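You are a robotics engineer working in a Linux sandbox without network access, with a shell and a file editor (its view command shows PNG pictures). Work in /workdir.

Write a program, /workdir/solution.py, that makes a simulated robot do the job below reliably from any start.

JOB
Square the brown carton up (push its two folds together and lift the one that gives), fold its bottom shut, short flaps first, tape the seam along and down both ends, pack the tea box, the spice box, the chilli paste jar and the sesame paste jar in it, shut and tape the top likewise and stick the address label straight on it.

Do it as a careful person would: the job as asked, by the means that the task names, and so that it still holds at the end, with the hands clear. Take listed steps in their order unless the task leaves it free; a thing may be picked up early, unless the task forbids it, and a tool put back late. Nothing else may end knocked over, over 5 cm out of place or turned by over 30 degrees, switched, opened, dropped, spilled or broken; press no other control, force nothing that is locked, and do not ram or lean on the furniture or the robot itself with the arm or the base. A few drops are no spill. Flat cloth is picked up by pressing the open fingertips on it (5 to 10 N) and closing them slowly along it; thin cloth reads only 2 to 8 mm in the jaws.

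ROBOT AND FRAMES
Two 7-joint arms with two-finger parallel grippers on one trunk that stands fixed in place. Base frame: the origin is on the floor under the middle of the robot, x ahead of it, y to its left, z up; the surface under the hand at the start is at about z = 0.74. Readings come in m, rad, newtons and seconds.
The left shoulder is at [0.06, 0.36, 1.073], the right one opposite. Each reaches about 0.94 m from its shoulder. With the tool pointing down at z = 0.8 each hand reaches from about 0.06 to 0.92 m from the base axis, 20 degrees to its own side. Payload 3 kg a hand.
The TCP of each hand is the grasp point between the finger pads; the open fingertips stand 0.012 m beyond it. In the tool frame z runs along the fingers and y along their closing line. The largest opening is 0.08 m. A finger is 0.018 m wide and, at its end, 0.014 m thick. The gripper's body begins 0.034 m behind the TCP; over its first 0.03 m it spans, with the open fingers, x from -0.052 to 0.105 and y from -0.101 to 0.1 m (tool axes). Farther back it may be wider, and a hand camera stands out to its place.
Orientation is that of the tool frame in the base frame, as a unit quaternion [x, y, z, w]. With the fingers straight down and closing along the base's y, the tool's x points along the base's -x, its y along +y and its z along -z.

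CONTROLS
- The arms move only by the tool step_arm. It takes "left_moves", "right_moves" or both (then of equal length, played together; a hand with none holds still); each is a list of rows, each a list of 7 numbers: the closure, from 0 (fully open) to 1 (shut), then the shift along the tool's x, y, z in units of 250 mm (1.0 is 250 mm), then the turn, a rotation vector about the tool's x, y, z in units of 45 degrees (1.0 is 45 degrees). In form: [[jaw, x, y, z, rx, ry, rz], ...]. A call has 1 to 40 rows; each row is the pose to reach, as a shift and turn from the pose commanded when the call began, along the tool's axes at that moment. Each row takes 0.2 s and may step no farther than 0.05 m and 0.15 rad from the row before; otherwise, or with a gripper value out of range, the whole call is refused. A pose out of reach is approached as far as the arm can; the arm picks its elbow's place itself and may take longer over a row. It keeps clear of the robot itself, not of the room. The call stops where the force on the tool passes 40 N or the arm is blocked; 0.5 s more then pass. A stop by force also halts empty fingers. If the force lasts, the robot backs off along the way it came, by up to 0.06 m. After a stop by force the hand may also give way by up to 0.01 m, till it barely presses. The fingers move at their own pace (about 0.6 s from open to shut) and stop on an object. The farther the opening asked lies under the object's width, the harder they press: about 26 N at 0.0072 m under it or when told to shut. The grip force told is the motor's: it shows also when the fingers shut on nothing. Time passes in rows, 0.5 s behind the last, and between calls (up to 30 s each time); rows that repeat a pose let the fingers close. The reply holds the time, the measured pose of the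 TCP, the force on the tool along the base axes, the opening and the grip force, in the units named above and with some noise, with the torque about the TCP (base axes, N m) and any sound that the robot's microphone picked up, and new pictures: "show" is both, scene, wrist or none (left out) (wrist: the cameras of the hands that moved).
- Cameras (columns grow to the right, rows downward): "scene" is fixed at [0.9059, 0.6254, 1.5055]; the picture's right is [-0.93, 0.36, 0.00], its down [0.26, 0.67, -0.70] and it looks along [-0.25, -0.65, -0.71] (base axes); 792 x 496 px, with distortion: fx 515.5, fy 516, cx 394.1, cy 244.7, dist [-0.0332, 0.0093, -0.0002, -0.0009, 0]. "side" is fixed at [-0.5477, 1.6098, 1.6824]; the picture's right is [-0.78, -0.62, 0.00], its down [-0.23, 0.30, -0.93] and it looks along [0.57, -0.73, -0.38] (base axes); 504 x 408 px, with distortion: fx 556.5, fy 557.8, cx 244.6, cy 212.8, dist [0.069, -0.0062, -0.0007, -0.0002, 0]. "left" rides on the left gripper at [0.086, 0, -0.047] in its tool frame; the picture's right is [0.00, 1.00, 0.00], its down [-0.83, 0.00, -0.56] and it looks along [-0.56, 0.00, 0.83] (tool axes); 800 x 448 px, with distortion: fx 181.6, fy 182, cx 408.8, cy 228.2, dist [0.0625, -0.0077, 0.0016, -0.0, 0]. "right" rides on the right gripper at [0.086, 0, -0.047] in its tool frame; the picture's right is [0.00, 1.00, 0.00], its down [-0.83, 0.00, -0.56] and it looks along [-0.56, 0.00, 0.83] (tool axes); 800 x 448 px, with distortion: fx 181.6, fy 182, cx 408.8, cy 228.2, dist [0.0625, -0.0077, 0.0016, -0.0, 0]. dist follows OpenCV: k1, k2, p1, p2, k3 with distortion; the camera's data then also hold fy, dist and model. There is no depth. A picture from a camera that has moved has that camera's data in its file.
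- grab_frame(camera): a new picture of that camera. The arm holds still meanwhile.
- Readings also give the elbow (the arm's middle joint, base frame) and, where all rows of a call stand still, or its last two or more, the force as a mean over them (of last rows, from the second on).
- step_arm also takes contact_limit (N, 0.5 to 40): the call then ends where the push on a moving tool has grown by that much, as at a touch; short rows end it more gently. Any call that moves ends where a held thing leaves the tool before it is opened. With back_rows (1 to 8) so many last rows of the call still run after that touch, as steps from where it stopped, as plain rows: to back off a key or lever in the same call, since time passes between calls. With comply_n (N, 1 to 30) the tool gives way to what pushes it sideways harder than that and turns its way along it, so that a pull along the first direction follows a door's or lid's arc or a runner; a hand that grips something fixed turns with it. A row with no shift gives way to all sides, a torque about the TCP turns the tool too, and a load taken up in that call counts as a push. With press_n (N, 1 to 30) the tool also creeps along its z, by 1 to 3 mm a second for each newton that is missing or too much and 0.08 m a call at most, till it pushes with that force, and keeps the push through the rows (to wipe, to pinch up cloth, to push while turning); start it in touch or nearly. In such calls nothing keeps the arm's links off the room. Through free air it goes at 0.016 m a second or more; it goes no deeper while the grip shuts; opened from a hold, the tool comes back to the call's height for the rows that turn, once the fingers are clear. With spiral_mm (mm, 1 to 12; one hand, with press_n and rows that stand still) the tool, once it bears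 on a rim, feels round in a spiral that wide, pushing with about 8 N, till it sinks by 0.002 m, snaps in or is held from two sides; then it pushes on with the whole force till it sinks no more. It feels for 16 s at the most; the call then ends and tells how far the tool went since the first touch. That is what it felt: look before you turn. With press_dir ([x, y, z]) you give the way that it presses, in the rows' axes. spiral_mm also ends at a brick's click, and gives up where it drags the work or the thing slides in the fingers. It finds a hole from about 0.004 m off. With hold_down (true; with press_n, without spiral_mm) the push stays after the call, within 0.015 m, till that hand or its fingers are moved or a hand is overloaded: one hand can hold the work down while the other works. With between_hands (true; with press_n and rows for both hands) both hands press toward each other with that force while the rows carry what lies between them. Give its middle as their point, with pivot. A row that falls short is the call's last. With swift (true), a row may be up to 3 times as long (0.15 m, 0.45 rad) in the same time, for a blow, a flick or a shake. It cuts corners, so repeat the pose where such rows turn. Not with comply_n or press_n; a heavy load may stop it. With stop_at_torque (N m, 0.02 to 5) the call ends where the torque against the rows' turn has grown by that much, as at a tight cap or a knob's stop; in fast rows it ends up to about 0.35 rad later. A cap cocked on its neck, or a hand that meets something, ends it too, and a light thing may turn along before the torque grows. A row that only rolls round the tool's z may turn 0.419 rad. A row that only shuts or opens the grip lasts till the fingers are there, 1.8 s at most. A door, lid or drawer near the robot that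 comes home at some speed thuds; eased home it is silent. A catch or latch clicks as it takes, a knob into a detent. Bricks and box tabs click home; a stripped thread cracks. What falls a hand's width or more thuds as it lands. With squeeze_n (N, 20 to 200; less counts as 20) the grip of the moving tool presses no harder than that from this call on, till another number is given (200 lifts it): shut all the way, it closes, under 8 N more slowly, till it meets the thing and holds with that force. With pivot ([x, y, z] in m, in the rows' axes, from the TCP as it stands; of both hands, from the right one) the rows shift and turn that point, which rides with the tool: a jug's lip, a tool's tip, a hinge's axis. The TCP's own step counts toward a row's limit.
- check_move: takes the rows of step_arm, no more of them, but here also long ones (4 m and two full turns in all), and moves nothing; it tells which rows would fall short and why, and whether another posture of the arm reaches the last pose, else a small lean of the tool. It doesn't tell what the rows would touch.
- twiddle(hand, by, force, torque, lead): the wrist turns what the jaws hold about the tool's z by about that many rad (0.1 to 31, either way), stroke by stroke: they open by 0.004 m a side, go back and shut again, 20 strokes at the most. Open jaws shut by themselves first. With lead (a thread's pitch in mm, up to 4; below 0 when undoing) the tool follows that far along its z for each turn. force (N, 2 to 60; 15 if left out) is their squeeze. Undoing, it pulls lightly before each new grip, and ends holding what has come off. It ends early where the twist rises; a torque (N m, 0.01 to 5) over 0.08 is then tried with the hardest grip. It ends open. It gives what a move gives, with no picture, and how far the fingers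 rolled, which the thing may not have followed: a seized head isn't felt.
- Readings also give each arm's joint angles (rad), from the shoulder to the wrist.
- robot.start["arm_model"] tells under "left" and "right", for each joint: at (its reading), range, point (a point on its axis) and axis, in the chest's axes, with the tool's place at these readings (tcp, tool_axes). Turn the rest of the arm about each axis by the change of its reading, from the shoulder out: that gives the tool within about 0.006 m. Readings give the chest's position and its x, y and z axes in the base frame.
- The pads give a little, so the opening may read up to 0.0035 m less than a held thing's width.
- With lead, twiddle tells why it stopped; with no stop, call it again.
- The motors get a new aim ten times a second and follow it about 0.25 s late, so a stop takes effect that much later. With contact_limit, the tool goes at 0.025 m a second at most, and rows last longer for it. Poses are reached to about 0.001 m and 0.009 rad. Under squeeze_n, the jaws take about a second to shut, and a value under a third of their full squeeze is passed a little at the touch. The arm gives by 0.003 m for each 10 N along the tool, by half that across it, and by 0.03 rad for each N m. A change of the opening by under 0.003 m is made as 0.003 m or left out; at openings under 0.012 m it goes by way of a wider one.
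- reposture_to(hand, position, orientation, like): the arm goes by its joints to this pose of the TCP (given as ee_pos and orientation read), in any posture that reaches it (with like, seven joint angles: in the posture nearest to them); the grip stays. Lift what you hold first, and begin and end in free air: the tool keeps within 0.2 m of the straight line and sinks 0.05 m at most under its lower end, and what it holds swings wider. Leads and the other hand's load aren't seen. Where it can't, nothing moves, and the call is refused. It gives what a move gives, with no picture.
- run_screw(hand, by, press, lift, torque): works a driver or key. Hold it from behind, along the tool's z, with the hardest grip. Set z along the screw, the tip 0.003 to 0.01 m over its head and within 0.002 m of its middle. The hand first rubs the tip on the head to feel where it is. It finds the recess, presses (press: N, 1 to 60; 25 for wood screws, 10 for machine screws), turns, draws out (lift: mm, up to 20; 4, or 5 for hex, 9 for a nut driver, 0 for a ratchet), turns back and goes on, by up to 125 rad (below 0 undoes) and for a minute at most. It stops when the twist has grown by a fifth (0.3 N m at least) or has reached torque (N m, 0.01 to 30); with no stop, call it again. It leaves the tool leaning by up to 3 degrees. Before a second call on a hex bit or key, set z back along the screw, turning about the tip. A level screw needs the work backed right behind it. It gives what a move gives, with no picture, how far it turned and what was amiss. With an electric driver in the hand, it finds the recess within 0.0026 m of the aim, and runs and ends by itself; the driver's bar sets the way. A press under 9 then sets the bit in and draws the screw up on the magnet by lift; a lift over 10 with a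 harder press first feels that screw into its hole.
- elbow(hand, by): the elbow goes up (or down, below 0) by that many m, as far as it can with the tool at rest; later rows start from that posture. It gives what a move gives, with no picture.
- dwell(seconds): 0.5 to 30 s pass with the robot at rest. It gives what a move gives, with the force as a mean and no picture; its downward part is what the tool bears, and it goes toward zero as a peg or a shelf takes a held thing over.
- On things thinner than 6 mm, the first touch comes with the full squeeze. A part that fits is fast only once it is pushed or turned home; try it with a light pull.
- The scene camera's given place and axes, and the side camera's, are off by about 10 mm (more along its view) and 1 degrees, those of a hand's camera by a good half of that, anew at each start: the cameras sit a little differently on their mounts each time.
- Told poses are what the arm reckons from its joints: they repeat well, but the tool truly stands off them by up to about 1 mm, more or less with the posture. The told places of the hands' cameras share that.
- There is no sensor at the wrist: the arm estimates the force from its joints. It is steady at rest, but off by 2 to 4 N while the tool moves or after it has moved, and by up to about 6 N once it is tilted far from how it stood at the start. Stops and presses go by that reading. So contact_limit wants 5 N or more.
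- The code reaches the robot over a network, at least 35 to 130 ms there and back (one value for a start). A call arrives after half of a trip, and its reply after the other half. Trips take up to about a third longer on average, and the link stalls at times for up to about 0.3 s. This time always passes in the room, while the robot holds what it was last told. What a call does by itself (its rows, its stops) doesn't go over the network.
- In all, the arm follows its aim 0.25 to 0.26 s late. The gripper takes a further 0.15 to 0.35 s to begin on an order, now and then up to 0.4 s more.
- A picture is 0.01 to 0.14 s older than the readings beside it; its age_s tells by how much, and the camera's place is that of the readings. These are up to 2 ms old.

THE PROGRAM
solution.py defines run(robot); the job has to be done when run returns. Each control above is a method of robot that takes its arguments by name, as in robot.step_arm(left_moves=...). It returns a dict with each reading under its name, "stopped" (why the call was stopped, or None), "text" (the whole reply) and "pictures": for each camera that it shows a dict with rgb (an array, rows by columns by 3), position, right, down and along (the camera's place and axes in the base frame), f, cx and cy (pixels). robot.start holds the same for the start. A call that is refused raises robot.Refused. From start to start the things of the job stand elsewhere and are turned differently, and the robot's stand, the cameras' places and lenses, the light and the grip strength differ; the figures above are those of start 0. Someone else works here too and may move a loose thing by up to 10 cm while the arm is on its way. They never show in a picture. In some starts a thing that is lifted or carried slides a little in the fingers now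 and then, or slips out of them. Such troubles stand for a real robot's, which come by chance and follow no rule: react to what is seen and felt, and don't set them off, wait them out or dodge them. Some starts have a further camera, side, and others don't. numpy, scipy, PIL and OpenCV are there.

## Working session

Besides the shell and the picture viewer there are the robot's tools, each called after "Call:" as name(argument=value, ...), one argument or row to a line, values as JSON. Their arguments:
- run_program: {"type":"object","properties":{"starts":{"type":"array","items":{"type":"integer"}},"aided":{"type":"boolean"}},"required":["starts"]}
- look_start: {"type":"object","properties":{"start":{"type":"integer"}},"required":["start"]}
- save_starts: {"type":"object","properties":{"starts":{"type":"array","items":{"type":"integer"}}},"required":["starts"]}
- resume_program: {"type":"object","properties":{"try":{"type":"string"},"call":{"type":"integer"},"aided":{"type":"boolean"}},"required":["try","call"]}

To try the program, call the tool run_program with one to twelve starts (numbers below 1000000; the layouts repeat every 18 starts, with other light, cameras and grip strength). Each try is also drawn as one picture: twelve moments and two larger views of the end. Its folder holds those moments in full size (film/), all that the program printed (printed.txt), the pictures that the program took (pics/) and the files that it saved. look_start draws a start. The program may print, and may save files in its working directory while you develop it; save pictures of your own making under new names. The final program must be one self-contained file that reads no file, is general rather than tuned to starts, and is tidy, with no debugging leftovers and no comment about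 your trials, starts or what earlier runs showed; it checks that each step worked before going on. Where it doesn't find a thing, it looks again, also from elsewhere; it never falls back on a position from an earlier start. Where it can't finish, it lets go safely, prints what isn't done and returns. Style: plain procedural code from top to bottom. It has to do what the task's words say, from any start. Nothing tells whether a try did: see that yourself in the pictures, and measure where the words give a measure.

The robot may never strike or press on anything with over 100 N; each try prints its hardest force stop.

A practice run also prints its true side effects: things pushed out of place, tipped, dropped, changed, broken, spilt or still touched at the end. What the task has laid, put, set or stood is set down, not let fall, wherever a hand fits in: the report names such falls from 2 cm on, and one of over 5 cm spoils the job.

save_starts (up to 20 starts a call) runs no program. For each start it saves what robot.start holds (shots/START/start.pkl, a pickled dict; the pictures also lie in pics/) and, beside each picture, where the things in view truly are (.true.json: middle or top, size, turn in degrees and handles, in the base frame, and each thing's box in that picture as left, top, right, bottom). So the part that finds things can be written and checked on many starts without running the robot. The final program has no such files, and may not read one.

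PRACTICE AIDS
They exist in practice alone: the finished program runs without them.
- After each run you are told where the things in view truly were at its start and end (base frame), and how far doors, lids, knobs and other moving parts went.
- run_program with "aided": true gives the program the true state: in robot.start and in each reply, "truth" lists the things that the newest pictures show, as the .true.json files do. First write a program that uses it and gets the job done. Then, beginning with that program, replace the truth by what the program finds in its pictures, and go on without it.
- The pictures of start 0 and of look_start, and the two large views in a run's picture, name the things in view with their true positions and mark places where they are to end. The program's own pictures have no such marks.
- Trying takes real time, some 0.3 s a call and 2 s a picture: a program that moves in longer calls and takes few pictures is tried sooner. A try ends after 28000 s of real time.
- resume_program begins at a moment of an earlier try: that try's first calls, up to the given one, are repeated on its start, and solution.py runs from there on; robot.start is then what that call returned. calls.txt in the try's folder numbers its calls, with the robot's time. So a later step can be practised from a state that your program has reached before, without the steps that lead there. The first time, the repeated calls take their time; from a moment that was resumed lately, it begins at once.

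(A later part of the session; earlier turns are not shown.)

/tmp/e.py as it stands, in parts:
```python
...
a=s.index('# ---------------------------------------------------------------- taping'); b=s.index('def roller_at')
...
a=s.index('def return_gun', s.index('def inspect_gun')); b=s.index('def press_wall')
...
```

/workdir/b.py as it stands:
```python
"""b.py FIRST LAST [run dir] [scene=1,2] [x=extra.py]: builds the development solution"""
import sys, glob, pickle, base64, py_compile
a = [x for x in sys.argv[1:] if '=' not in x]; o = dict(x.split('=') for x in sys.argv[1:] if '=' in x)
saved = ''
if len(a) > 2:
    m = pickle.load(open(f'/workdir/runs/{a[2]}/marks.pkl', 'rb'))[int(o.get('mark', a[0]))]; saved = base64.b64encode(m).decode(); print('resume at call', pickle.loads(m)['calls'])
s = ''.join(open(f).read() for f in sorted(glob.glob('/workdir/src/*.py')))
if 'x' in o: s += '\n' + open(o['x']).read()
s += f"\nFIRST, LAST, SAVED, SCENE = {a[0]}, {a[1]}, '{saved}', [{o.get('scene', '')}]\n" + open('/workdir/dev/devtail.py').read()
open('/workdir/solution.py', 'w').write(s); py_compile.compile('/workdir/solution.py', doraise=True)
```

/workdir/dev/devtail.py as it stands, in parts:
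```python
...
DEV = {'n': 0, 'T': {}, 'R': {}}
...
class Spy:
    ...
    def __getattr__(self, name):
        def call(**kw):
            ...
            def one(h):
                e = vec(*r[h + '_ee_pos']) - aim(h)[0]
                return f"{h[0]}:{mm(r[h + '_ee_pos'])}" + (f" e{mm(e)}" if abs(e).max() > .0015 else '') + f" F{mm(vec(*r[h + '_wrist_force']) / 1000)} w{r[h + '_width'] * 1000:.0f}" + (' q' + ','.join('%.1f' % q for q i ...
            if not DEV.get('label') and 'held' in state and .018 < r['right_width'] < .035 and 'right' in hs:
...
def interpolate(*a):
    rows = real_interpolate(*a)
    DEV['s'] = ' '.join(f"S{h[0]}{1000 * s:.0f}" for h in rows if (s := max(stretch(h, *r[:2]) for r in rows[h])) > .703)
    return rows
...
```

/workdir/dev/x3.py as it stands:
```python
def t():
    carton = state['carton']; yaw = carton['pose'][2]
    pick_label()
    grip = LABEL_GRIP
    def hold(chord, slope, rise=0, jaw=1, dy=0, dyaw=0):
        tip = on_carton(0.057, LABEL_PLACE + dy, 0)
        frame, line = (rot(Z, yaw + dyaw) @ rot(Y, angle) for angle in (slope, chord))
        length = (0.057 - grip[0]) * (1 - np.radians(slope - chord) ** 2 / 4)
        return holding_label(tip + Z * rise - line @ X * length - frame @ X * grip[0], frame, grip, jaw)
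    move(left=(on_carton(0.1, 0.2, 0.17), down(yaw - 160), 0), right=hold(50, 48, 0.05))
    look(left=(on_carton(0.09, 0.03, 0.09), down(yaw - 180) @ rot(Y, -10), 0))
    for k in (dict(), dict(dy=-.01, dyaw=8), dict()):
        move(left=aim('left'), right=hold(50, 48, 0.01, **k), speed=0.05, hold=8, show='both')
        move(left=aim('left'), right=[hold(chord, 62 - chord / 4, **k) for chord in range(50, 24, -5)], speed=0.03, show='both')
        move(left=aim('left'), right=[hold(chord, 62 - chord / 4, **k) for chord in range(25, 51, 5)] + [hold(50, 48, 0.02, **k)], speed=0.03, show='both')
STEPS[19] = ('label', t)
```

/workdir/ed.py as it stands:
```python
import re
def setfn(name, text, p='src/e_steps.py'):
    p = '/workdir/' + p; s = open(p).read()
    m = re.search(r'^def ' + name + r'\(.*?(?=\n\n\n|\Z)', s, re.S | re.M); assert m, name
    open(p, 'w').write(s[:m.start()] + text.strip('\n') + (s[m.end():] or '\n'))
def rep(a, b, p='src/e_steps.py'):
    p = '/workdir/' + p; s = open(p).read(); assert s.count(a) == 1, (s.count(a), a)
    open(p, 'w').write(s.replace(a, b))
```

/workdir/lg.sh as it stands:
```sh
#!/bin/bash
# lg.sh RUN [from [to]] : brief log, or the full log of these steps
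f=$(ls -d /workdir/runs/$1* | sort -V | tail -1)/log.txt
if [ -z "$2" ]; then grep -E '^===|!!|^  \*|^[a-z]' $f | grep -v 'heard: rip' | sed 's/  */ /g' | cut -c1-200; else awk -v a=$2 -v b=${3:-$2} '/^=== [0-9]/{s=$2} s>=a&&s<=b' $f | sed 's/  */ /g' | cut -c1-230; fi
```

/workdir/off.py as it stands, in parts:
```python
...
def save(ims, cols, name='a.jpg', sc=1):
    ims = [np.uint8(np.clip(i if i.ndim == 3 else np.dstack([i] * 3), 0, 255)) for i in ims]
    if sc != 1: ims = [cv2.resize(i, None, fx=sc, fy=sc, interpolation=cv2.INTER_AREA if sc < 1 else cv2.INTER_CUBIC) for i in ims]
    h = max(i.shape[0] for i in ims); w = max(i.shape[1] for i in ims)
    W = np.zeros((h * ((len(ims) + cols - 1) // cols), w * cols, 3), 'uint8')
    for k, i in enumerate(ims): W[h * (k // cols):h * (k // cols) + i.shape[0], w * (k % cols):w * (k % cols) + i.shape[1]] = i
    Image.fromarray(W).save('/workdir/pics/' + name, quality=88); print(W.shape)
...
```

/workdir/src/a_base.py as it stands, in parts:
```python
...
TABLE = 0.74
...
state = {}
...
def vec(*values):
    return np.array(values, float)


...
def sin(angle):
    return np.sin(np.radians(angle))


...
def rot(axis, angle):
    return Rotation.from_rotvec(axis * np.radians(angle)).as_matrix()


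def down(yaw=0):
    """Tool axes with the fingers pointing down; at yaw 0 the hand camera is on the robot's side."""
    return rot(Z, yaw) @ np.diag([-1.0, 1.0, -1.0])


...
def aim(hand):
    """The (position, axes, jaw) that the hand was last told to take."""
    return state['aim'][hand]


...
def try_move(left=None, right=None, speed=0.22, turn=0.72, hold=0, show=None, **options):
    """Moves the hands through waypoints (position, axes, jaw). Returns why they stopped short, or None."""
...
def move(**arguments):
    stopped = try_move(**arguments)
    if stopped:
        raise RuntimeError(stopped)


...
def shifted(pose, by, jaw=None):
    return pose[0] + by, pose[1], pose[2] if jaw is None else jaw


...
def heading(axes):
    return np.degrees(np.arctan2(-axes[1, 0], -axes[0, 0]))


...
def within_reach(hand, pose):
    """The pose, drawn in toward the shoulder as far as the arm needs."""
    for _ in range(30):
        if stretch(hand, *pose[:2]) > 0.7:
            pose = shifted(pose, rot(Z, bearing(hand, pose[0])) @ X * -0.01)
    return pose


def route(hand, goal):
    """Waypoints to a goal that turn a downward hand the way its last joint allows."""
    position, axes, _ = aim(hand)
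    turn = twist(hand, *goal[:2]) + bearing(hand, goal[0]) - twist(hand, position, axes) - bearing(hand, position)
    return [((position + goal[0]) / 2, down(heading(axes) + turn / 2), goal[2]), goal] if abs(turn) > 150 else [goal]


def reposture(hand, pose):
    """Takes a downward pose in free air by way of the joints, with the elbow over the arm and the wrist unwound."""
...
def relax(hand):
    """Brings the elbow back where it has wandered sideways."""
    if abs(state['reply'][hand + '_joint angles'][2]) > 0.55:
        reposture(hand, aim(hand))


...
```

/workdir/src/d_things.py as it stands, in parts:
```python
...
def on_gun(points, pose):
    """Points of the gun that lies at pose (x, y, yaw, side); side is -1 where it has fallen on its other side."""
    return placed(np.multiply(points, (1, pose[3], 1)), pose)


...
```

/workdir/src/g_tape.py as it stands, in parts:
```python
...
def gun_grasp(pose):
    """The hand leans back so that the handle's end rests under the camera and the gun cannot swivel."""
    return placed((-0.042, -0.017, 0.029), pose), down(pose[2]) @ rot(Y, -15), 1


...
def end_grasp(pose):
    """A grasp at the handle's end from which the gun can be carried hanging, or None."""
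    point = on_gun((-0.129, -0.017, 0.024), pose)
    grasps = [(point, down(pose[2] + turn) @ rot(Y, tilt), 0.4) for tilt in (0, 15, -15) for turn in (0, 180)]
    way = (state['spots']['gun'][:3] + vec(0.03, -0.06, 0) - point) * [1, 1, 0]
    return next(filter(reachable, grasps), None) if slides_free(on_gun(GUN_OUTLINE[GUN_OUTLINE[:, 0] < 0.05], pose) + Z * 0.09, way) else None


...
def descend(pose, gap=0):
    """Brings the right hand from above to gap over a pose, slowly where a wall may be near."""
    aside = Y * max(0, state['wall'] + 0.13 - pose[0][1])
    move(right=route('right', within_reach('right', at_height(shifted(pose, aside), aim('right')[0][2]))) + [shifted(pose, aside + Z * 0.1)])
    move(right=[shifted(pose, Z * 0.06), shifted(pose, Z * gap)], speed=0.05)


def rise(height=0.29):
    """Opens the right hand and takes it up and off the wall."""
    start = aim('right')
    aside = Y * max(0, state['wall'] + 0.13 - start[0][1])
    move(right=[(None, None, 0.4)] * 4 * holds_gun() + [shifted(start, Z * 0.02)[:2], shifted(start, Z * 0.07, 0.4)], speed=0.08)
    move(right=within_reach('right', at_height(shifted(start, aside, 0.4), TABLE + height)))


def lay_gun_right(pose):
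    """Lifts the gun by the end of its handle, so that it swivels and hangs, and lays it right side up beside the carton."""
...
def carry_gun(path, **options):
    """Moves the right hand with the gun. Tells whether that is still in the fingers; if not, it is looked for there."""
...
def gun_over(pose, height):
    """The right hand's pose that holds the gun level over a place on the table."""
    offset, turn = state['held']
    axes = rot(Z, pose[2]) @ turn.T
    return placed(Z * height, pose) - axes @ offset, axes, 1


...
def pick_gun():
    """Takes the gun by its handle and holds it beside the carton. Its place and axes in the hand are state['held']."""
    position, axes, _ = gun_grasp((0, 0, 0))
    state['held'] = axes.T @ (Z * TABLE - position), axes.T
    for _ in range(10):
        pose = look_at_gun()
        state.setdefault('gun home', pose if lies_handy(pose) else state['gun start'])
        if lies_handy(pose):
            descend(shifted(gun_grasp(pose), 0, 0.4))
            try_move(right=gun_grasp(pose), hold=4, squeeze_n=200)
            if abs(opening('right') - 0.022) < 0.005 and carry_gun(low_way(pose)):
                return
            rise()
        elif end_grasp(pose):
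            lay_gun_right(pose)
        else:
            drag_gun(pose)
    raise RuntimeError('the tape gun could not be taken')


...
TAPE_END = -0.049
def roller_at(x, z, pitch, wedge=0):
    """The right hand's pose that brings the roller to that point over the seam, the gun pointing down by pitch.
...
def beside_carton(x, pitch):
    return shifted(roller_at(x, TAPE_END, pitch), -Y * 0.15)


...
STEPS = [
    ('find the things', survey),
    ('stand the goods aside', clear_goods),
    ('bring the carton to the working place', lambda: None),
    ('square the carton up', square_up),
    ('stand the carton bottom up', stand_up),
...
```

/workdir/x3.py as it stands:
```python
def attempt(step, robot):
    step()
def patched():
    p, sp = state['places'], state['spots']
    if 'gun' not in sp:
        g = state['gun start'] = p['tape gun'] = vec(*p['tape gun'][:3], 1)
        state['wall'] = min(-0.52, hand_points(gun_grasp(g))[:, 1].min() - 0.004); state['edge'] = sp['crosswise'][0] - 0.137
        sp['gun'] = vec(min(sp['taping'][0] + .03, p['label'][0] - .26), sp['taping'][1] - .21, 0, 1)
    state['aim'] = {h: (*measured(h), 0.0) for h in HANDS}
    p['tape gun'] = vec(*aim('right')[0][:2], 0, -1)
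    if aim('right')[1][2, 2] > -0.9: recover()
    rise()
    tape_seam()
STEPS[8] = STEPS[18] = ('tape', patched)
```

Call:
resume_program(
  try="063_start18",
  call=104,
  aided=true,
)

```text
start 18: the program ran to its end; ended at 578 s after 111 calls; force stops 0; side effects: none; picture: runs/064_start18/film.png
truly, at the start (base frame, m): brown carton middle [0.626, 0.048, 0.742], turned -62.0 degrees; tea box middle [0.836, 0.203, 0.777], turned -18.0 degrees; brown carton inside top [0.587, 0.028, 0.818], turned -62.0 degrees; spice box middle [0.665, 0.35, 0.775], turned 113.0 degrees; chilli paste jar middle [0.686, 0.228, 0.777], turned 111.0 degrees; sesame paste jar middle [0.565, 0.314, 0.773], turned 84.0 degrees; address label middle [0.811, -0.238, 0.815], turned -106.0 degrees; brown carton back bottom flap middle [0.617, -0.126, 0.751], turned to 0.0 degrees (shut 90.0, open 0.0); label feeder middle [0.836, -0.245, 0.777], turned -106.0 degrees; brown carton back wall middle [0.696, -0.084, 0.751], turned to 178.0 degrees (shut 90.0, open 0.0); red tape gun middle [0.719, -0.413, 0.769], turned -3.0 degrees; brown carton left wall middle [0.612, 0.075, 0.748], turned to 2.0 degrees (shut 90.0, open 0.0); brown carton left top flap middle [0.687, 0.114, 0.748], turned to 0.0 degrees (shut 90.0, open 0.0); brown carton back top flap middle [0.774, -0.043, 0.751], turned to 0.0 degrees (shut 90.0, open 0.0); brown carton left bottom flap middle [0.537, 0.036, 0.748], turned to 0.0 degrees (shut 90.0, open 0.0); brown carton front top flap middle [0.705, 0.09, 0.742], turned to 0.0 degrees (shut 90.0, open 0.0)
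truly, at the end (base frame, m): brown carton middle [0.603, -0.049, 0.866], turned -3.0 degrees; tea box middle [0.519, 0.703, 0.777], turned -90.0 degrees; brown carton inside top [0.606, 0.028, 0.911], turned -3.0 degrees; spice box middle [0.519, 0.807, 0.775], turned 90.0 degrees; chilli paste jar middle [0.619, 0.703, 0.777], turned 114.0 degrees; sesame paste jar middle [0.619, 0.806, 0.773], turned -6.0 degrees; address label middle [0.811, -0.238, 0.815], turned -106.0 degrees; brown carton back bottom flap middle [0.615, 0.076, 0.943], turned to 48.2 degrees (shut 90.0, open 0.0); brown carton left bottom flap middle [0.541, 0.029, 0.914], turned to 88.7 degrees (shut 90.0, open 0.0); brown carton back wall middle [0.616, 0.104, 0.866], turned to 92.4 degrees (shut 90.0, open 0.0); brown carton front bottom flap middle [0.604, -0.019, 0.94], turned to 52.4 degrees (shut 90.0, open 0.0); brown carton right bottom flap middle [0.678, 0.026, 0.914], turned to 88.6 degrees (shut 90.0, open 0.0); brown carton left wall middle [0.502, 0.033, 0.866], turned to 87.6 degrees (shut 90.0, open 0.0); red tape gun middle [0.561, -0.214, 0.767], turned 0.0 degrees; brown carton right wall middle [0.716, 0.023, 0.866], turned to 87.6 degrees (shut 90.0, open 0.0); brown carton front top flap middle [0.603, -0.048, 0.778], turned to 1.8 degrees (shut 90.0, open 0.0)
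truly, parts that move: brown carton back bottom flap turns from 90 (shut) to 0 (open) degrees: 0 at the start, 0 to 90.1 on the way, 48.2 at the end; brown carton back wall turns from 90 (shut) to 0 (open) degrees: 178 at the start, 45 to 178 on the way, 92.4 at the end; brown carton left wall turns from 90 (shut) to 0 (open) degrees: 2 at the start, 2 to 135 on the way, 87.6 at the end; brown carton left top flap turns from 90 (shut) to 0 (open) degrees: 0 at the start, 0 to 0 on the way, 0 at the end; brown carton back top flap turns from 90 (shut) to 0 (open) degrees: 0 at the start, -0.3 to 0.5 on the way, 0 at the end; brown carton left bottom flap turns from 90 (shut) to 0 (open) degrees: 0 at the start, 0 to 112.2 on the way, 88.7 at the end; brown carton front top flap turns from 90 (shut) to 0 (open) degrees: 0 at the start, 0 to 2.1 on the way, 1.8 at the end; brown carton front bottom flap turns from 90 (shut) to 0 (open) degrees: 0 at the start, 0 to 90.4 on the way, 52.4 at the end
```

```bash
cd /workdir && ./lg.sh 064 8 | sed 's/ |C.*//' | cut -c1-150 | head -70
```

```text
=== 8 tape t=256.3
[97] r:676,-427,988 F1,2,0 w48 
[98] r:675,-402,1029 F1,0,2 w48 
[99] r:605,-402,1031 F1,0,3 w80
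 * gun 665,-436 42.8 -1.0 (40 91 74) true 666,-438,767 y44 t176 
[100] r:681,-405,904 F-0,0,3 w0 
[101] r:680,-409,824 F0,0,1 w0 
[102] r:653,-321,810 e2,-2,7 F0,-1,16 w0 
[103] r:650,-319,872 F0,1,2 w48 
[104] r:651,-319,1030 F1,1,0 w48 
[105] r:565,-347,1030 F2,2,-0 w80
 * gun 634,-351 42.7 -1.0 (39 91 78) true 635,-351,767 y44 t176 
[106] r:527,-404,864 F1,0,2 w48 
[107] r:528,-426,764 F1,2,1 w48 
[108] r:527,-426,764 F-0,2,1 w22 !!rol91,-352,-202 T0.06 a0.0 
[109] r:529,-427,1134 F0,2,-4 w22 !!rol92,-353,168 T0.07 a-0.0 
[110] r:581,-240,1134 F0,2,-2 w22 !!rol134,-164,167 T0.00 a0.0 
[111] r:581,-198,1050 F0,5,-3 w22 !!rol146,-251,222 T0.11 a0.4 
[112] r:421,-198,775 F-1,2,3 w22 q-2.2,-0.4,2.7,2.8,-0.2,-0.3,0.7 el203,-231,1337 !!rol10,-258,-143 T-0.01 a-0.2 
[113] r:421,-198,845 F0,3,2 w48 q-1.6,-0.1,2.0,2.9,-0.2,-0.0,0.7 el135,-285,1382 
[114] r:421,-198,1032 e-0,-1,2 F1,2,-0 w48 
[115] r:474,-198,910 F-0,1,0 w80
 * gun 561,-213 -0.4 -1.0 (39 87 64) true 561,-213,767 y0 t175 
[116] r:475,-198,1030 F0,1,-1 w80 
[117] r:490,-213,1030 F1,2,1 w80
 * gun 561,-213 0.1 -1.0 (37 86 50) true 561,-213,767 y0 t175 
[118] r:432,-196,864 F1,2,0 w50 
[119] r:433,-196,763 F0,1,2 w47 
[120] r:433,-196,764 F-1,1,1 w22 !!rol15,-255,-202 T-0.02 a-0.1 
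[121] r:432,-196,1134 F0,1,-4 w22 !!rol15,-256,170 T-0.03 a-0.6 
[122] r:580,-240,1134 F1,0,-2 w22 !!rol165,-292,168 T-0.01 a-0.2 
[123] r:581,-197,1049 F-2,3,-3 w22 q-0.8,-0.3,1.1,2.6,-0.2,-0.1,0.6 el73,-262,1384 !!rol146,-251,222 T0.14 a0.1 
[124] r:422,-196,774 F-0,2,2 w22 !!rol10,-256,-144 T-0.12 a-0.1 
[125] r:422,-196,843 F0,1,2 w48 
[126] r:421,-197,1030 F-1,2,1 w48 
[127] r:475,-196,910 F0,2,2 w80
 * gun 561,-211 -0.4 -1.0 (40 89 64) true 561,-211,767 y0 t175 
[128] r:475,-196,1030 F0,2,0 w80 
[129] r:491,-212,1030 F-0,3,1 w80
 * gun 560,-211 0.3 -1.0 (37 86 52) true 561,-211,767 y0 t175 
[130] r:431,-196,864 F-0,2,2 w47 
[131] r:431,-196,763 F-1,1,1 w47 
[132] r:431,-196,763 F-1,1,1 w22 !!rol14,-255,-204 T-0.15 a0.1 
[133] r:431,-195,1134 F0,1,-2 w22 !!rol14,-254,169 T-0.03 a-0.3 
[134] r:581,-240,1134 F-1,2,-3 w22 !!rol166,-291,168 T-0.25 a-0.1 
[135] r:582,-197,1050 F-2,3,-2 w22 q-1.0,-0.4,1.4,2.5,0.9,-0.0,-0.3 el63,-223,1369 !!rol146,-250,222 T0.11 a0.1 
[136] r:422,-198,774 F-1,1,1 w22 q-2.2,-0.4,2.7,2.8,-0.1,-0.3,0.6 el205,-231,1336 !!rol11,-258,-144 T-0.18 a-0.2 
[137] r:421,-197,844 F0,2,-0 w48 q-1.6,-0.1,2.0,2.9,-0.1,-0.0,0.6 el135,-280,1381 
[138] r:421,-198,1029 F-0,2,2 w48 
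[139] r:476,-197,909 F-0,2,1 w80
 * gun 561,-214 -0.3 -1.0 (39 87 63) true 562,-214,767 y0 t175 
[140] r:475,-197,1031 F1,2,0 w80 
[141] r:491,-214,1030 F-1,1,1 w80
 * gun 561,-213 0.2 -1.0 (38 87 51) true 562,-214,767 y0 t175 
[142] r:432,-197,864 F0,3,0 w47 
[143] r:433,-197,764 F1,2,1 w47 
[144] r:433,-197,764 F1,1,2 w22 !!rol16,-257,-202 T0.15 a-0.1 
[145] r:431,-197,1134 F-1,2,-3 w22 !!rol14,-256,168 T0.02 a-0.1 
[146] r:580,-240,1133 F-0,3,-5 w22 !!rol165,-292,168 T-0.13 a-0.2 
[147] r:581,-197,1050 F-1,4,-2 w22 q-0.8,-0.3,1.1,2.6,-0.2,-0.1,0.6 el72,-263,1385 !!rol146,-250,223 T0.13 a0.2 
[148] r:422,-198,774 F0,1,2 w22 !!rol11,-258,-143 T-0.16 a-0.5 
[149] r:422,-197,844 F1,3,0 w48 
[150] r:420,-198,1030 F-0,1,2 w48 
[151] r:476,-197,910 F0,1,1 w80
 * gun 560,-213 -0.7 -1.0 (39 87 61) true 560,-213,767 y0 t175 
[152] r:475,-198,1030 F1,2,1 w80 
[153] r:490,-213,1030 F-0,1,0 w80
 * gun 559,-213 -0.1 -1.0 (38 87 51) true 560,-213,767 y0 t175 
[154] r:430,-197,864 F-0,2,1 w50 
[155] r:431,-197,763 F1,2,2 w47 
```

```bash
cd /workdir && python3 - <<'EOF'
from ed import *
G='src/g_tape.py'
setfn('lay_gun_right','''def lay_gun_right(pose):
    """Lifts the gun by the end of its handle, so that it swivels and hangs, and lays it right side up beside the carton."""
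    grasp, spot = end_grasp(pose), state['spots']['gun']
    hanging = within_reach('right', (grasp[0] + Z * 0.37, down(heading(grasp[1])), 1))

    def laying(x, y, z, tilt):
        return on_gun((x - 0.129, y - 0.017, z), spot), rot(Y, -tilt) @ down(heading(grasp[1]) - pose[2] + 90 * (pose[3] - 1)), 1

    descend(grasp)
    move(right=shifted(grasp, 0, 1), hold=5, squeeze_n=20)
    if (carry_gun([shifted(grasp, Z * 0.1, 1), hanging], speed=0.08)
            and carry_gun(laying(0.16, -0.04, 0.39, 0)[:1], speed=0.15)
            and carry_gun(route('right', laying(0.16, -0.04, 0.39, 0)) + [laying(0.16, 0, 0.39, 45), laying(0.16, 0, 0.31, 45)])
            and carry_gun([laying(0.08, 0, 0.28, 45), laying(0, 0, 0.24, 15), laying(0, 0, 0.034, 0)], speed=0.06)):
        state['places']['tape gun'] = spot
    rise()
    relax('right')
''',G)
EOF
python3 b.py 8 8 063_start18 x=x3.py
```

```text
resume at call 96
```

Call:
resume_program(
  try="063_start18",
  call=104,
  aided=true,
)

```text
start 18: the program ran to its end; ended at 375 s after 45 calls; force stops 0; side effects: order gun is still touched; picture: runs/065_start18/film.png
truly, at the start (base frame, m): brown carton middle [0.626, 0.048, 0.742], turned -62.0 degrees; tea box middle [0.836, 0.203, 0.777], turned -18.0 degrees; brown carton inside top [0.587, 0.028, 0.818], turned -62.0 degrees; spice box middle [0.665, 0.35, 0.775], turned 113.0 degrees; chilli paste jar middle [0.686, 0.228, 0.777], turned 111.0 degrees; sesame paste jar middle [0.565, 0.314, 0.773], turned 84.0 degrees; address label middle [0.811, -0.238, 0.815], turned -106.0 degrees; brown carton back bottom flap middle [0.617, -0.126, 0.751], turned to 0.0 degrees (shut 90.0, open 0.0); label feeder middle [0.836,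 -0.245, 0.777], turned -106.0 degrees; brown carton back wall middle [0.696, -0.084, 0.751], turned to 178.0 degrees (shut 90.0, open 0.0); red tape gun middle [0.719, -0.413, 0.769], turned -3.0 degrees; brown carton left wall middle [0.612, 0.075, 0.748], turned to 2.0 degrees (shut 90.0, open 0.0); brown carton left top flap middle [0.687, 0.114, 0.748], turned to 0.0 degrees (shut 90.0, open 0.0); brown carton back top flap middle [0.774, -0.043, 0.751], turned to 0.0 degrees (shut 90.0, open 0.0); brown carton left bottom flap middle [0.537, 0.036, 0.748], turned to 0.0 degrees (shut 90.0, open 0.0); brown carton front top flap middle [0.705, 0.09, 0.742], turned to 0.0 degrees (shut 90.0, open 0.0)
truly, at the end (base frame, m): brown carton middle [0.603, -0.049, 0.866], turned -3.0 degrees; tea box middle [0.519, 0.703, 0.777], turned -90.0 degrees; spice box middle [0.519, 0.807, 0.775], turned 90.0 degrees; chilli paste jar middle [0.619, 0.703, 0.777], turned 114.0 degrees; sesame paste jar middle [0.619, 0.806, 0.773], turned -6.0 degrees; address label middle [0.812, -0.239, 0.815], turned -105.0 degrees; red tape gun middle [0.56, -0.152, 0.93], turned -12.0 degrees; brown carton front bottom flap middle [0.604, -0.019, 0.94], turned to 52.4 degrees (shut 90.0, open 0.0); brown carton left bottom flap middle [0.541, 0.029, 0.914], turned to 88.7 degrees (shut 90.0, open 0.0); brown carton left wall middle [0.502, 0.033, 0.866], turned to 87.6 degrees (shut 90.0, open 0.0); brown carton back bottom flap middle [0.615, 0.076, 0.943], turned to 48.2 degrees (shut 90.0, open 0.0); brown carton left top flap middle [0.502, 0.033, 0.782], turned to 0.0 degrees (shut 90.0, open 0.0); brown carton right bottom flap middle [0.678, 0.026, 0.914], turned to 88.6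 degrees (shut 90.0, open 0.0); brown carton back wall middle [0.616, 0.104, 0.866], turned to 92.4 degrees (shut 90.0, open 0.0); brown carton right wall middle [0.716, 0.023, 0.866], turned to 87.6 degrees (shut 90.0, open 0.0); brown carton right top flap middle [0.716, 0.022, 0.782], turned to 0.0 degrees (shut 90.0, open 0.0)
truly, parts that move: brown carton back bottom flap turns from 90 (shut) to 0 (open) degrees: 0 at the start, 0 to 48.2 on the way, 48.2 at the end; brown carton back wall turns from 90 (shut) to 0 (open) degrees: 178 at the start, 92.4 to 178 on the way, 92.4 at the end; brown carton left wall turns from 90 (shut) to 0 (open) degrees: 2 at the start, 2 to 87.6 on the way, 87.6 at the end; brown carton left top flap turns from 90 (shut) to 0 (open) degrees: 0 at the start, 0 to 0 on the way, 0 at the end; brown carton back top flap turns from 90 (shut) to 0 (open) degrees: 0 at the start, 0 to 0 on the way, 0 at the end; brown carton left bottom flap turns from 90 (shut) to 0 (open) degrees: 0 at the start, 0 to 88.7 on the way, 88.7 at the end; brown carton front top flap turns from 90 (shut) to 0 (open) degrees: 0 at the start, 0 to 1.8 on the way, 1.8 at the end; brown carton front bottom flap turns from 90 (shut) to 0 (open) degrees: 52.4 at the start, 52.4 to 52.4 on the way, 52.4 at the end
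```

```bash
cd /workdir && ./lg.sh 065 8 | sed 's/ |C.*//' | cut -c1-150 | sed -n '14,90p'
```

```text
[107] r:529,-428,763 F2,2,1 w48 
[108] r:528,-428,763 F2,2,2 w22 !!rol92,-354,-202 T0.10 a-0.2 
[109] r:529,-428,1133 F1,1,-2 w22 !!rol92,-355,166 T0.25 a0.4 
[110] r:581,-236,1130 F-0,2,1 w4 !!heard: thud, thud; stopped in row 7 (right hand): the held thing left the tool; the commanded pose is now the measu
[111] r:581,-237,1200 F-0,2,-0 w48 
[112] r:581,-237,1029 F2,1,2 w48 
[113] r:511,-236,1029 F1,1,0 w79
 * gun None (53 63 2) true 760,-357,792 y120 t51 
[114] r:511,-237,1030 F1,1,1 w79 
[115] r:533,-249,1080 F-0,1,1 w79
 * gun 777,-366 113.4 1.0 (65 64 55) true 760,-357,792 y120 t51 
[116] r:707,-366,1030 F1,0,1 w79
 * gun 763,-351 115.6 1.0 (85 50 52) true 760,-357,792 y120 t51 
[117] r:834,-404,864 F1,1,2 w49 
[118] r:834,-460,764 F1,1,2 w49 
[119] r:834,-460,764 F0,-1,1 w40 
[120] r:834,-459,834 F1,1,1 w48 
[121] r:824,-403,1031 F1,2,0 w48 
[122] r:764,-404,1031 F1,2,1 w80
 * gun 758,-349 123.3 1.0 (68 52 77) true 758,-350,769 y123 t0 
[123] r:764,-404,1029 F0,1,0 w80 
[124] r:688,-348,1030 F1,1,1 w80
 * gun 758,-349 123.5 1.0 (90 55 95) true 758,-350,769 y123 t0 
[125] r:843,-405,863 F-0,2,1 w47 
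[126] r:843,-448,763 F-0,2,0 w47 Sr707 
[127] r:843,-448,763 F-0,2,0 w22 Sr707 !!rol336,-624,-204 T0.05 a0.1 
[128] r:784,-441,1134 F-1,2,-4 w22 Sr705 !!rol278,-621,168 T-0.15 a-0.1 
[129] r:582,-237,1130 F0,3,-4 w22 !!rol65,-427,163 T-0.01 a0.1 
[130] r:583,-237,1130 F0,-0,-3 w22 !!rol75,-105,164 T-0.03 a0.1 
[131] r:582,-197,1051 F-1,4,-2 w22 !!rol-108,-195,-26 T0.02 a0.2 
[132] r:422,-196,777 e1,1,3 F-2,2,7 w22 !!rol-353,-206,-189 T-0.08 a-0.1 
[133] r:422,-196,844 F1,1,2 w48 
[134] r:422,-196,1030 F-0,2,1 w48 
[135] r:459,-196,948 e1,2,0 F0,2,2 w80 
[136] r:476,-196,910 F2,3,2 w80
 * gun 564,-180 -0.6 1.0 (86 79 74) true 564,-180,769 y-1 t0 
[137] r:522,-195,869 F1,4,2 w51 
[138] r:522,-195,769 F1,3,1 w48 q0.5,0.5,-0.2,2.4,-0.8,-0.1,1.1 el264,-278,1314 
[139] r:522,-195,769 F0,2,2 w22 q0.5,0.5,-0.2,2.4,-0.8,-0.1,1.1 el264,-278,1315 !!rol111,-253,-150 T0.20 a0.1 
[140] r:508,-196,804 F0,1,-2 w22 !!rol97,-252,-116 T0.35 a0.3 
[141] r:516,-156,935 e-272,-173,-117 F2,4,-4 w22 !!the right forearm leant on something, up to 59 N; stopped in row 10 (right hand): the arm was block
failed move:136 < inspect_gun:1452 < tape_seam:1555 < patched:1752 RuntimeError: stopped in row 10 (right hand): the arm was blocked (forearm on somet
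crashed RuntimeError: stopped in row 10 (right hand): the arm was blocked (forearm on something outside); the commanded pose is now the measured one
```

```bash
cd /workdir && python3 - <<'EOF'
from ed import *
G='src/g_tape.py'
rep("grasp[0] + Z * 0.37,","grasp[0] + Z * 0.3,",G)
rep("""carry_gun(laying(0.16, -0.04, 0.39, 0)[:1], speed=0.15)""","""carry_gun(laying(0.16, -0.04, 0.32, 0)[:1], speed=0.15)""",G)
rep("""laying(0.16, -0.04, 0.39, 0)) + [laying(0.16, 0, 0.39, 45), laying(0.16, 0, 0.31, 45)])""","""laying(0.16, -0.04, 0.32, 0)) + [laying(0.16, 0, 0.31, 35)])""",G)
rep("""[laying(0.08, 0, 0.28, 45), laying(0, 0, 0.24, 15), laying(0, 0, 0.034, 0)]""","""[laying(0.09, 0, 0.28, 30), laying(0.02, 0, 0.24, 0), laying(0, 0, 0.038, -5)]""",G)
rep("pose) + Z * 0.09, way)","pose), way)",G)
rep('''    """Brings the elbow back where it has wandered sideways."""
    if abs(state['reply'][hand + '_joint angles'][2]) > 0.55:''','''    """Brings the arm back where its elbow has wandered sideways or its wrist has folded over."""
    joints = state['reply'][hand + '_joint angles']
    if abs(joints[2]) > 0.55 or joints[5] < 0.2:''','src/a_base.py')
rep("""            descend(shifted(gun_grasp(pose), 0, 0.4))""","""            descend(shifted(gun_grasp(pose), 0, 0.4))""",G)
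rep("r[h + '_joint angles'][5] < 0 else","r[h + '_joint angles'][5] < 0.2 or DEV.get('q') else",'dev/devtail.py')
EOF
sed -i 's/^    rise()$/    rise(); DEV["q"] = 1/' x3.py; python3 b.py 8 8 063_start18 x=x3.py
```

```text
resume at call 96
```

Call:
resume_program(
  try="063_start18",
  call=104,
  aided=true,
)

```text
start 18: the program ran to its end; ended at 322 s after 26 calls; force stops 0; side effects: order gun is still touched; picture: runs/066_start18/film.png
truly, at the start (base frame, m): brown carton middle [0.626, 0.048, 0.742], turned -62.0 degrees; tea box middle [0.836, 0.203, 0.777], turned -18.0 degrees; brown carton inside top [0.587, 0.028, 0.818], turned -62.0 degrees; spice box middle [0.665, 0.35, 0.775], turned 113.0 degrees; chilli paste jar middle [0.686, 0.228, 0.777], turned 111.0 degrees; sesame paste jar middle [0.565, 0.314, 0.773], turned 84.0 degrees; address label middle [0.811, -0.238, 0.815], turned -106.0 degrees; brown carton back bottom flap middle [0.617, -0.126, 0.751], turned to 0.0 degrees (shut 90.0, open 0.0); label feeder middle [0.836, -0.245, 0.777], turned -106.0 degrees; brown carton back wall middle [0.696, -0.084, 0.751], turned to 178.0 degrees (shut 90.0, open 0.0); red tape gun middle [0.719, -0.413, 0.769], turned -3.0 degrees; brown carton left wall middle [0.612, 0.075, 0.748], turned to 2.0 degrees (shut 90.0, open 0.0); brown carton left top flap middle [0.687, 0.114, 0.748], turned to 0.0 degrees (shut 90.0, open 0.0); brown carton back top flap middle [0.774, -0.043, 0.751], turned to 0.0 degrees (shut 90.0, open 0.0); brown carton left bottom flap middle [0.537, 0.036, 0.748], turned to 0.0 degrees (shut 90.0, open 0.0); brown carton front top flap middle [0.705, 0.09, 0.742], turned to 0.0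 degrees (shut 90.0, open 0.0)
truly, at the end (base frame, m): brown carton middle [0.603, -0.049, 0.866], turned -3.0 degrees; tea box middle [0.519, 0.703, 0.777], turned -90.0 degrees; spice box middle [0.519, 0.807, 0.775], turned 90.0 degrees; chilli paste jar middle [0.619, 0.703, 0.777], turned 114.0 degrees; sesame paste jar middle [0.619, 0.806, 0.773], turned -6.0 degrees; address label middle [0.811, -0.238, 0.815], turned -106.0 degrees; red tape gun middle [0.562, -0.149, 0.939], turned -12.0 degrees; brown carton front bottom flap middle [0.604, -0.019, 0.94], turned to 52.4 degrees (shut 90.0, open 0.0); brown carton left bottom flap middle [0.541, 0.029, 0.914], turned to 88.7 degrees (shut 90.0, open 0.0); brown carton left wall middle [0.502, 0.033, 0.866], turned to 87.6 degrees (shut 90.0, open 0.0); brown carton back bottom flap middle [0.615, 0.076, 0.943], turned to 48.2 degrees (shut 90.0, open 0.0); brown carton right bottom flap middle [0.678, 0.026, 0.914], turned to 88.6 degrees (shut 90.0, open 0.0); brown carton left top flap middle [0.502, 0.033, 0.782], turned to 0.0 degrees (shut 90.0, open 0.0); brown carton back wall middle [0.616, 0.104, 0.866], turned to 92.4 degrees (shut 90.0, open 0.0); brown carton right wall middle [0.716, 0.023, 0.866], turned to 87.6 degrees (shut 90.0, open 0.0); brown carton right top flap middle [0.716, 0.022, 0.782], turned to 0.0 degrees (shut 90.0, open 0.0)
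truly, parts that move: brown carton back bottom flap turns from 90 (shut) to 0 (open) degrees: 0 at the start, 0 to 48.2 on the way, 48.2 at the end; brown carton back wall turns from 90 (shut) to 0 (open) degrees: 178 at the start, 92.4 to 178 on the way, 92.4 at the end; brown carton left wall turns from 90 (shut) to 0 (open) degrees: 2 at the start, 2 to 87.6 on the way, 87.6 at the end; brown carton left top flap turns from 90 (shut) to 0 (open) degrees: 0 at the start, 0 to 0 on the way, 0 at the end; brown carton back top flap turns from 90 (shut) to 0 (open) degrees: 0 at the start, 0 to 0 on the way, 0 at the end; brown carton left bottom flap turns from 90 (shut) to 0 (open) degrees: 0 at the start, 0 to 88.7 on the way, 88.7 at the end; brown carton front top flap turns from 90 (shut) to 0 (open) degrees: 0 at the start, 0 to 1.8 on the way, 1.8 at the end; brown carton front bottom flap turns from 90 (shut) to 0 (open) degrees: 52.4 at the start, 52.4 to 52.4 on the way, 52.4 at the end
```

```bash
cd /workdir && cat > rl.sh <<'EOF'
#!/bin/bash
# rl.sh RUN STEP : right hand's log
./lg.sh $1 $2 | sed 's/ |C.*//; s/ l:[^r]* r:/ r:/; s/; the commanded.*//; s/!!rol.*//; s/; rol.*//' | grep -v "^\[[0-9]*\] l:" | cut -c1-${3:-140}
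EOF
chmod +x rl.sh; ./rl.sh 066 8 | sed -n '15,90p'
```

```text
[108] r:527,-425,764 F1,3,0 w22 q0.0,0.4,-0.1,2.5,0.2,0.2,-1.0 el271,-367,1323 
[109] r:528,-425,1064 F0,0,-4 w22 q0.1,-0.2,-0.2,2.3,-0.0,1.0,-0.8 el72,-375,1399 
[110] r:582,-237,1059 F-0,2,-4 w22 q0.2,-0.0,0.0,2.1,0.0,1.0,-0.5 el134,-342,1390 
[111] r:582,-237,1060 F2,2,-3 w22 q0.2,-0.0,-0.0,2.1,-0.0,1.0,-2.8 el133,-343,1391 
[112] r:582,-197,1050 F-0,4,-1 w22 q0.1,-0.1,0.1,2.5,-0.6,0.2,-2.3 el94,-344,1397 
[113] r:422,-197,778 F1,2,-1 w22 q0.5,0.3,-0.0,2.7,0.1,0.3,-2.8 el213,-286,1352 
[114] r:421,-197,848 F1,1,1 w48 q0.5,0.1,-0.0,2.7,0.1,0.5,-2.8 el152,-318,1384 
[115] r:421,-197,1031 F0,2,2 w48 q0.5,-0.4,-0.0,2.6,0.0,1.0,-2.7 el28,-379,1397 
[116] r:459,-196,948 F0,1,1 w80 q0.2,-0.2,0.2,2.6,0.1,0.7,-0.7 el88,-337,1398 
[117] r:476,-197,910 F2,2,2 w80 q0.1,-0.0,0.3,2.6,0.0,0.6,0.4 el131,-330,1390
 * gun 553,-183 1.6 1.0 (89 78 73) true 553,-183,769 y1 t0 
[118] r:511,-200,869 F0,2,1 w53 q0.1,0.1,0.2,2.6,-0.5,0.2,0.8 el184,-333,1374 
[119] r:512,-201,769 F1,2,1 w47 q0.5,0.5,-0.3,2.5,-1.0,-0.1,1.2 el262,-279,1316 
[120] r:512,-201,769 F-0,2,4 w22 q0.5,0.5,-0.3,2.5,-1.0,-0.1,1.2 el262,-280,1317 
[121] r:508,-197,804 F1,2,-1 w22 q0.3,0.3,-0.1,2.5,-0.9,0.0,1.1 el237,-306,1342 
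[122] r:517,-152,944 e-271,-169,-108 F0,3,-3 w22 q-1.2,0.4,1.5,2.5,1.0,0.4,-0.1 el177,-439,1367 !!the right forearm leant on something, up t
failed move:136 < inspect_gun:1453 < tape_seam:1556 < patched:1753 RuntimeError: stopped in row 10 (right hand): the arm was blocked (forear
crashed RuntimeError: stopped in row 10 (right hand): the arm was blocked (forearm on something outside)
```

```bash
cd /workdir && python3 - <<'EOF'
from PIL import Image
import glob
im=Image.open('runs/066_start18/film.png'); im.crop((0,600,640,1000)).convert('RGB').save('pics/a.jpg')
EOF
./lg.sh 066 8 | grep leant | cut -c1-400; sed -n 40,70p kin.py
```

```text
[122] r:517,-152,944 e-271,-169,-108 F0,3,-3 w22 q-1.2,0.4,1.5,2.5,1.0,0.4,-0.1 el177,-439,1367 !!the right forearm leant on something, up to 76 N; stopped in row 10 (right hand): the arm was blocked (forearm on something outside)
    o=o[o[:,9]>zmin]
    if not len(o): return -9,None
    lo=LO.copy(); lo[3]=.6
    m=np.minimum(o[:,:7]-lo,HI-o[:,:7]).min(1); i=m.argmax()
    return m[i],o[i]
if __name__=='__main__':
    o=ik('right',V(.6,.006,.931),rot(X,42)@down(0)); q=V(0.16,0.43,0.38,2.,0.97,0.59,-0.31); print(o[np.abs(o[:,:7]-q).sum(1).argmin()])
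    o=ik('left',V(.601,.156,.93),rot(X,-42)@down(0)); q=V(-0.55,0.38,0.81,2.19,0.76,0.66,-0.41); print(o[np.abs(o[:,:7]-q).sum(1).argmin()])
    # max tilt by direction of the fingers
    for h in ('right',):
      for p in [(.45,0,.95),(.55,0,.95),(.65,0,.95),(.75,0,.95),(.55,.1,.95),(.65,.1,.95),(.65,-.1,.95),(.75,-.1,.95),(.75,-.2,.95),(.6,0,1.15),(.7,0,1.15),(.9,0,.95),(.35,0,.95)]:
        row=[]
        for az in range(0,360,30):
            t=-5
            while t<90 and best(h,V(*p),rot(rot(Z,az)@Y,-(t+5))@down(60))[0]>.12: t+=5
            row.append(t)
        print(p,row)
```

View /workdir/pics/a.jpg

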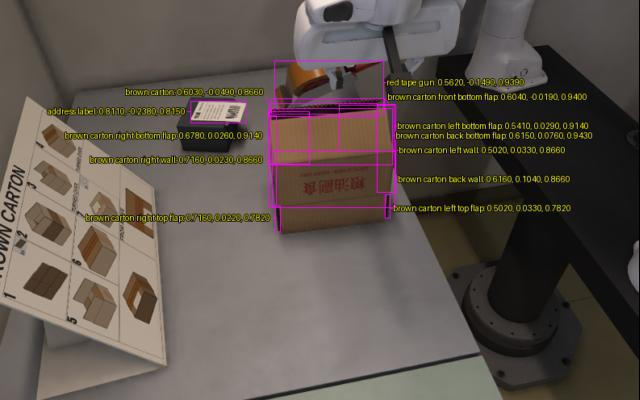

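```bash
cd /workdir && python3 - <<'EOF'
from ed import *
rep('''    """Brings the arm back where its elbow has wandered sideways or its wrist has folded over."""
    joints = state['reply'][hand + '_joint angles']
    if abs(joints[2]) > 0.55 or joints[5] < 0.2:''','''    """Brings the elbow back where it has wandered sideways."""
    if abs(state['reply'][hand + '_joint angles'][2]) > 0.55:''','src/a_base.py')
rep("r[h + '_joint angles'][5] < 0.2 or DEV","DEV",'dev/devtail.py')
rep("r[h + '_elbow'][1] < -.46 or","r[h + '_elbow'][1] < -.41 or",'dev/devtail.py')
EOF
cat > x2.py <<'EOF'
def attempt(step, robot):
    step()
def trial():
    position, axes, _ = gun_grasp((0, 0, 0)); state['held'] = axes.T @ (Z * TABLE - position), axes.T
    move(left=(vec(.5,.45,1.1), down(), 0))
    def go(way):
        out = []
        for p in way:
            rows = interpolate({'right': [p]}, .22, .72)['right']
            for k in range(0, len(rows), 4):
                s = try_move(right=rows[k:k+4], speed=.24); out.append('%.0f' % (1000 * state['reply']['right_elbow'][1]) + ('!' if s else ''))
            out.append('|')
        return ' '.join(out) + ' q' + ','.join('%.1f' % q for q in state['reply']['right_joint angles'])
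    for sx, middle in ((.55, .126), (.55, .0527), (.47, .0527), (.63, .0527)):
      for tilt in (30, 50):
        state['carton'] = dict(pose=vec(.6 if sx > .5 else .56, .03, -1), middle=middle); spot = vec(sx, -.18, 0, 1)
        reposture('right', (vec(.6, -.3, 1.0), down(), 0))
        flat = gun_over(spot, .06); move(right=flat)
        nod = flat[0] + Z * .2 * sin(tilt), rot(Y, tilt) @ flat[1], 1
        M = beside_carton(sx + .08 - state['carton']['pose'][0], 60)
        print('R', sx, middle, tilt, go([nod, M, beside_carton(.145, 90), roller_at(.14, TAPE_END, 92)]))
        move(right=[roller_at(.1, .02, 95), roller_at(-.1, .02, 70), roller_at(-.12, -.02, 28), roller_at(-.14, TAPE_END, 50)])
        print('R   back', go([aim('right'), beside_carton(-.14, 50), M, nod, flat]))
        move(right=shifted(flat, Z * .15))
STEPS[0] = ('t', trial)
EOF
python3 b.py 0 0 x=x2.py
```

```text
(no output)
```

Call:
run_program(
  starts=[23],
  aided=true,
)

```text
start 23: the program ran to its end; ended at 278 s after 161 calls; force stops 0; side effects: none; picture: runs/067_start23/film.png
truly, at the start (base frame, m): brown carton middle [0.595, -0.055, 0.742], turned -90.0 degrees; tea box middle [0.774, 0.159, 0.777], turned 61.0 degrees; brown carton inside top [0.55, -0.055, 0.818], turned -90.0 degrees; spice box middle [0.573, 0.183, 0.775], turned -171.0 degrees; chilli paste jar middle [0.437, 0.126, 0.777], turned -61.0 degrees; sesame paste jar middle [0.687, 0.281, 0.773], turned -143.0 degrees; address label middle [0.8, -0.36, 0.815], turned -90.0 degrees; brown carton back wall middle [0.595, -0.205, 0.751], turned to 178.0 degrees (shut 90.0, open 0.0); brown carton back top flap middle [0.684, -0.205, 0.751], turned to 0.0 degrees (shut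 90.0, open 0.0); brown carton left bottom flap middle [0.51, -0.025, 0.748], turned to 0.0 degrees (shut 90.0, open 0.0); brown carton back bottom flap middle [0.506, -0.205, 0.751], turned to 0.0 degrees (shut 90.0, open 0.0); brown carton left wall middle [0.595, -0.025, 0.748], turned to 2.0 degrees (shut 90.0, open 0.0); brown carton front bottom flap middle [0.506, -0.055, 0.742], turned to 0.0 degrees (shut 90.0, open 0.0); brown carton left top flap middle [0.68, -0.025, 0.748], turned to 0.0 degrees (shut 90.0, open 0.0); label feeder middle [0.826, -0.36, 0.777], turned -90.0 degrees; red tape gun middle [0.629, -0.498, 0.769], turned 5.0 degrees
truly, at the end (base frame, m): brown carton middle [0.595, -0.055, 0.742], turned -90.0 degrees; tea box middle [0.774, 0.159, 0.777], turned 61.0 degrees; brown carton inside top [0.55, -0.055, 0.818], turned -90.0 degrees; spice box middle [0.573, 0.183, 0.775], turned -171.0 degrees; chilli paste jar middle [0.437, 0.126, 0.777], turned -61.0 degrees; sesame paste jar middle [0.687, 0.281, 0.773], turned -143.0 degrees; address label middle [0.8, -0.36, 0.815], turned -90.0 degrees; red tape gun middle [0.629, -0.498, 0.769], turned 5.0 degrees; brown carton right bottom flap middle [0.51, -0.235, 0.744], turned to -0.0 degrees (shut 90.0, open 0.0); brown carton right wall middle [0.595, -0.235, 0.744], turned to 2.0 degrees (shut 90.0, open 0.0); brown carton back bottom flap middle [0.506, -0.205, 0.751], turned to 0.0 degrees (shut 90.0, open 0.0); brown carton back wall middle [0.595, -0.205, 0.751], turned to 178.0 degrees (shut 90.0, open 0.0); brown carton right top flap middle [0.68, -0.235, 0.744], turned to -0.0 degrees (shut 90.0, open 0.0); brown carton back top flap middle [0.684, -0.205, 0.751], turned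 to 0.0 degrees (shut 90.0, open 0.0); label feeder middle [0.826, -0.36, 0.777], turned -90.0 degrees
truly, parts that move: brown carton back wall turns from 90 (shut) to 0 (open) degrees: 178 at the start, 178 to 178 on the way, 178 at the end; brown carton back top flap turns from 90 (shut) to 0 (open) degrees: 0 at the start, 0 to 0 on the way, 0 at the end; brown carton left bottom flap turns from 90 (shut) to 0 (open) degrees: 0 at the start, 0 to 0 on the way, 0 at the end; brown carton back bottom flap turns from 90 (shut) to 0 (open) degrees: 0 at the start, 0 to 0 on the way, 0 at the end; brown carton left wall turns from 90 (shut) to 0 (open) degrees: 2 at the start, 2 to 2 on the way, 2 at the end; brown carton front bottom flap turns from 90 (shut) to 0 (open) degrees: 0 at the start, 0 to 0 on the way, 0 at the end; brown carton left top flap turns from 90 (shut) to 0 (open) degrees: 0 at the start, 0 to 0 on the way, 0 at the end; brown carton front top flap turns from 90 (shut) to 0 (open) degrees: 0 at the start, 0 to 0 on the way, 0 at the end
```

```bash
cd /workdir && grep -E "^R|^[a-z]|leant|stopped" runs/067*/log.txt | cut -c1-200
```

```text
R 0.55 0.126 30 -329 | -341 -349 -348 | -356 -355 | -296 | q0.2,0.8,0.2,1.2,1.3,1.1,1.2
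R   back -324 | -353 | -346 -347 | -347 -338 -326 | -301 | q0.5,0.3,-0.2,2.6,-0.5,0.1,0.8
R 0.55 0.126 50 -321 -318 | -336 -346 -345 | -341 -341 | -284 | q0.2,0.8,0.1,1.2,1.4,1.2,1.2
R   back -334 | -374 | -348 -344 | -344 -334 -316 | -319 -293 | q0.6,0.3,-0.2,2.6,-0.4,0.0,0.7
R 0.55 0.0527 30 -329 | -340 -351 -355 | -362 -360 | -297 | q0.1,0.9,0.3,1.2,1.3,1.1,1.1
R   back -305 | -338 | -348 -350 | -347 -337 -327 | -302 | q0.5,0.3,-0.2,2.6,-0.6,0.1,0.9
R 0.55 0.0527 50 -324 -321 | -338 -347 -346 | -343 -343 | -284 | q0.2,0.9,0.1,1.2,1.4,1.1,1.1
R   back -305 | -347 | -342 -342 | -343 -334 -318 | -321 -294 | q0.5,0.3,-0.2,2.6,-0.4,0.0,0.8
R 0.47 0.0527 30 -334 | -340 -344 -343 | -339 -339 | -285 | q0.2,0.8,0.1,1.4,1.5,1.1,1.0
R   back -311 | -393 | -337 | -343 -344 -343 | -293 | q1.0,0.2,-0.7,2.8,-0.9,-0.0,1.2
R 0.47 0.0527 50 -338 -329 | -339 -344 -340 | -326 -325 | -268 | q0.3,0.8,-0.0,1.4,1.6,1.2,1.0
R   back -312 | -390 | -338 | -343 -338 -328 | -338 -297 | q0.9,0.2,-0.6,2.8,-0.9,-0.0,1.2
R 0.63 0.0527 30 -312 | -331 -348 -357 | -356 | -294 | q0.2,0.9,0.2,1.2,1.3,1.1,1.1
R   back -305 | -340 | -347 -350 | -343 -326 -309 | -284 | q0.5,0.4,-0.2,2.4,-0.1,0.1,0.5
R 0.63 0.0527 50 -320 -319 | -344 -359 -363 | -361 | -298 | q0.1,0.9,0.3,1.2,1.3,1.1,1.1
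R   back -305 | -335 | -350 -358 | -355 -341 -316 | -316 -294 | q0.4,0.4,-0.1,2.4,-0.3,0.1,0.6
```

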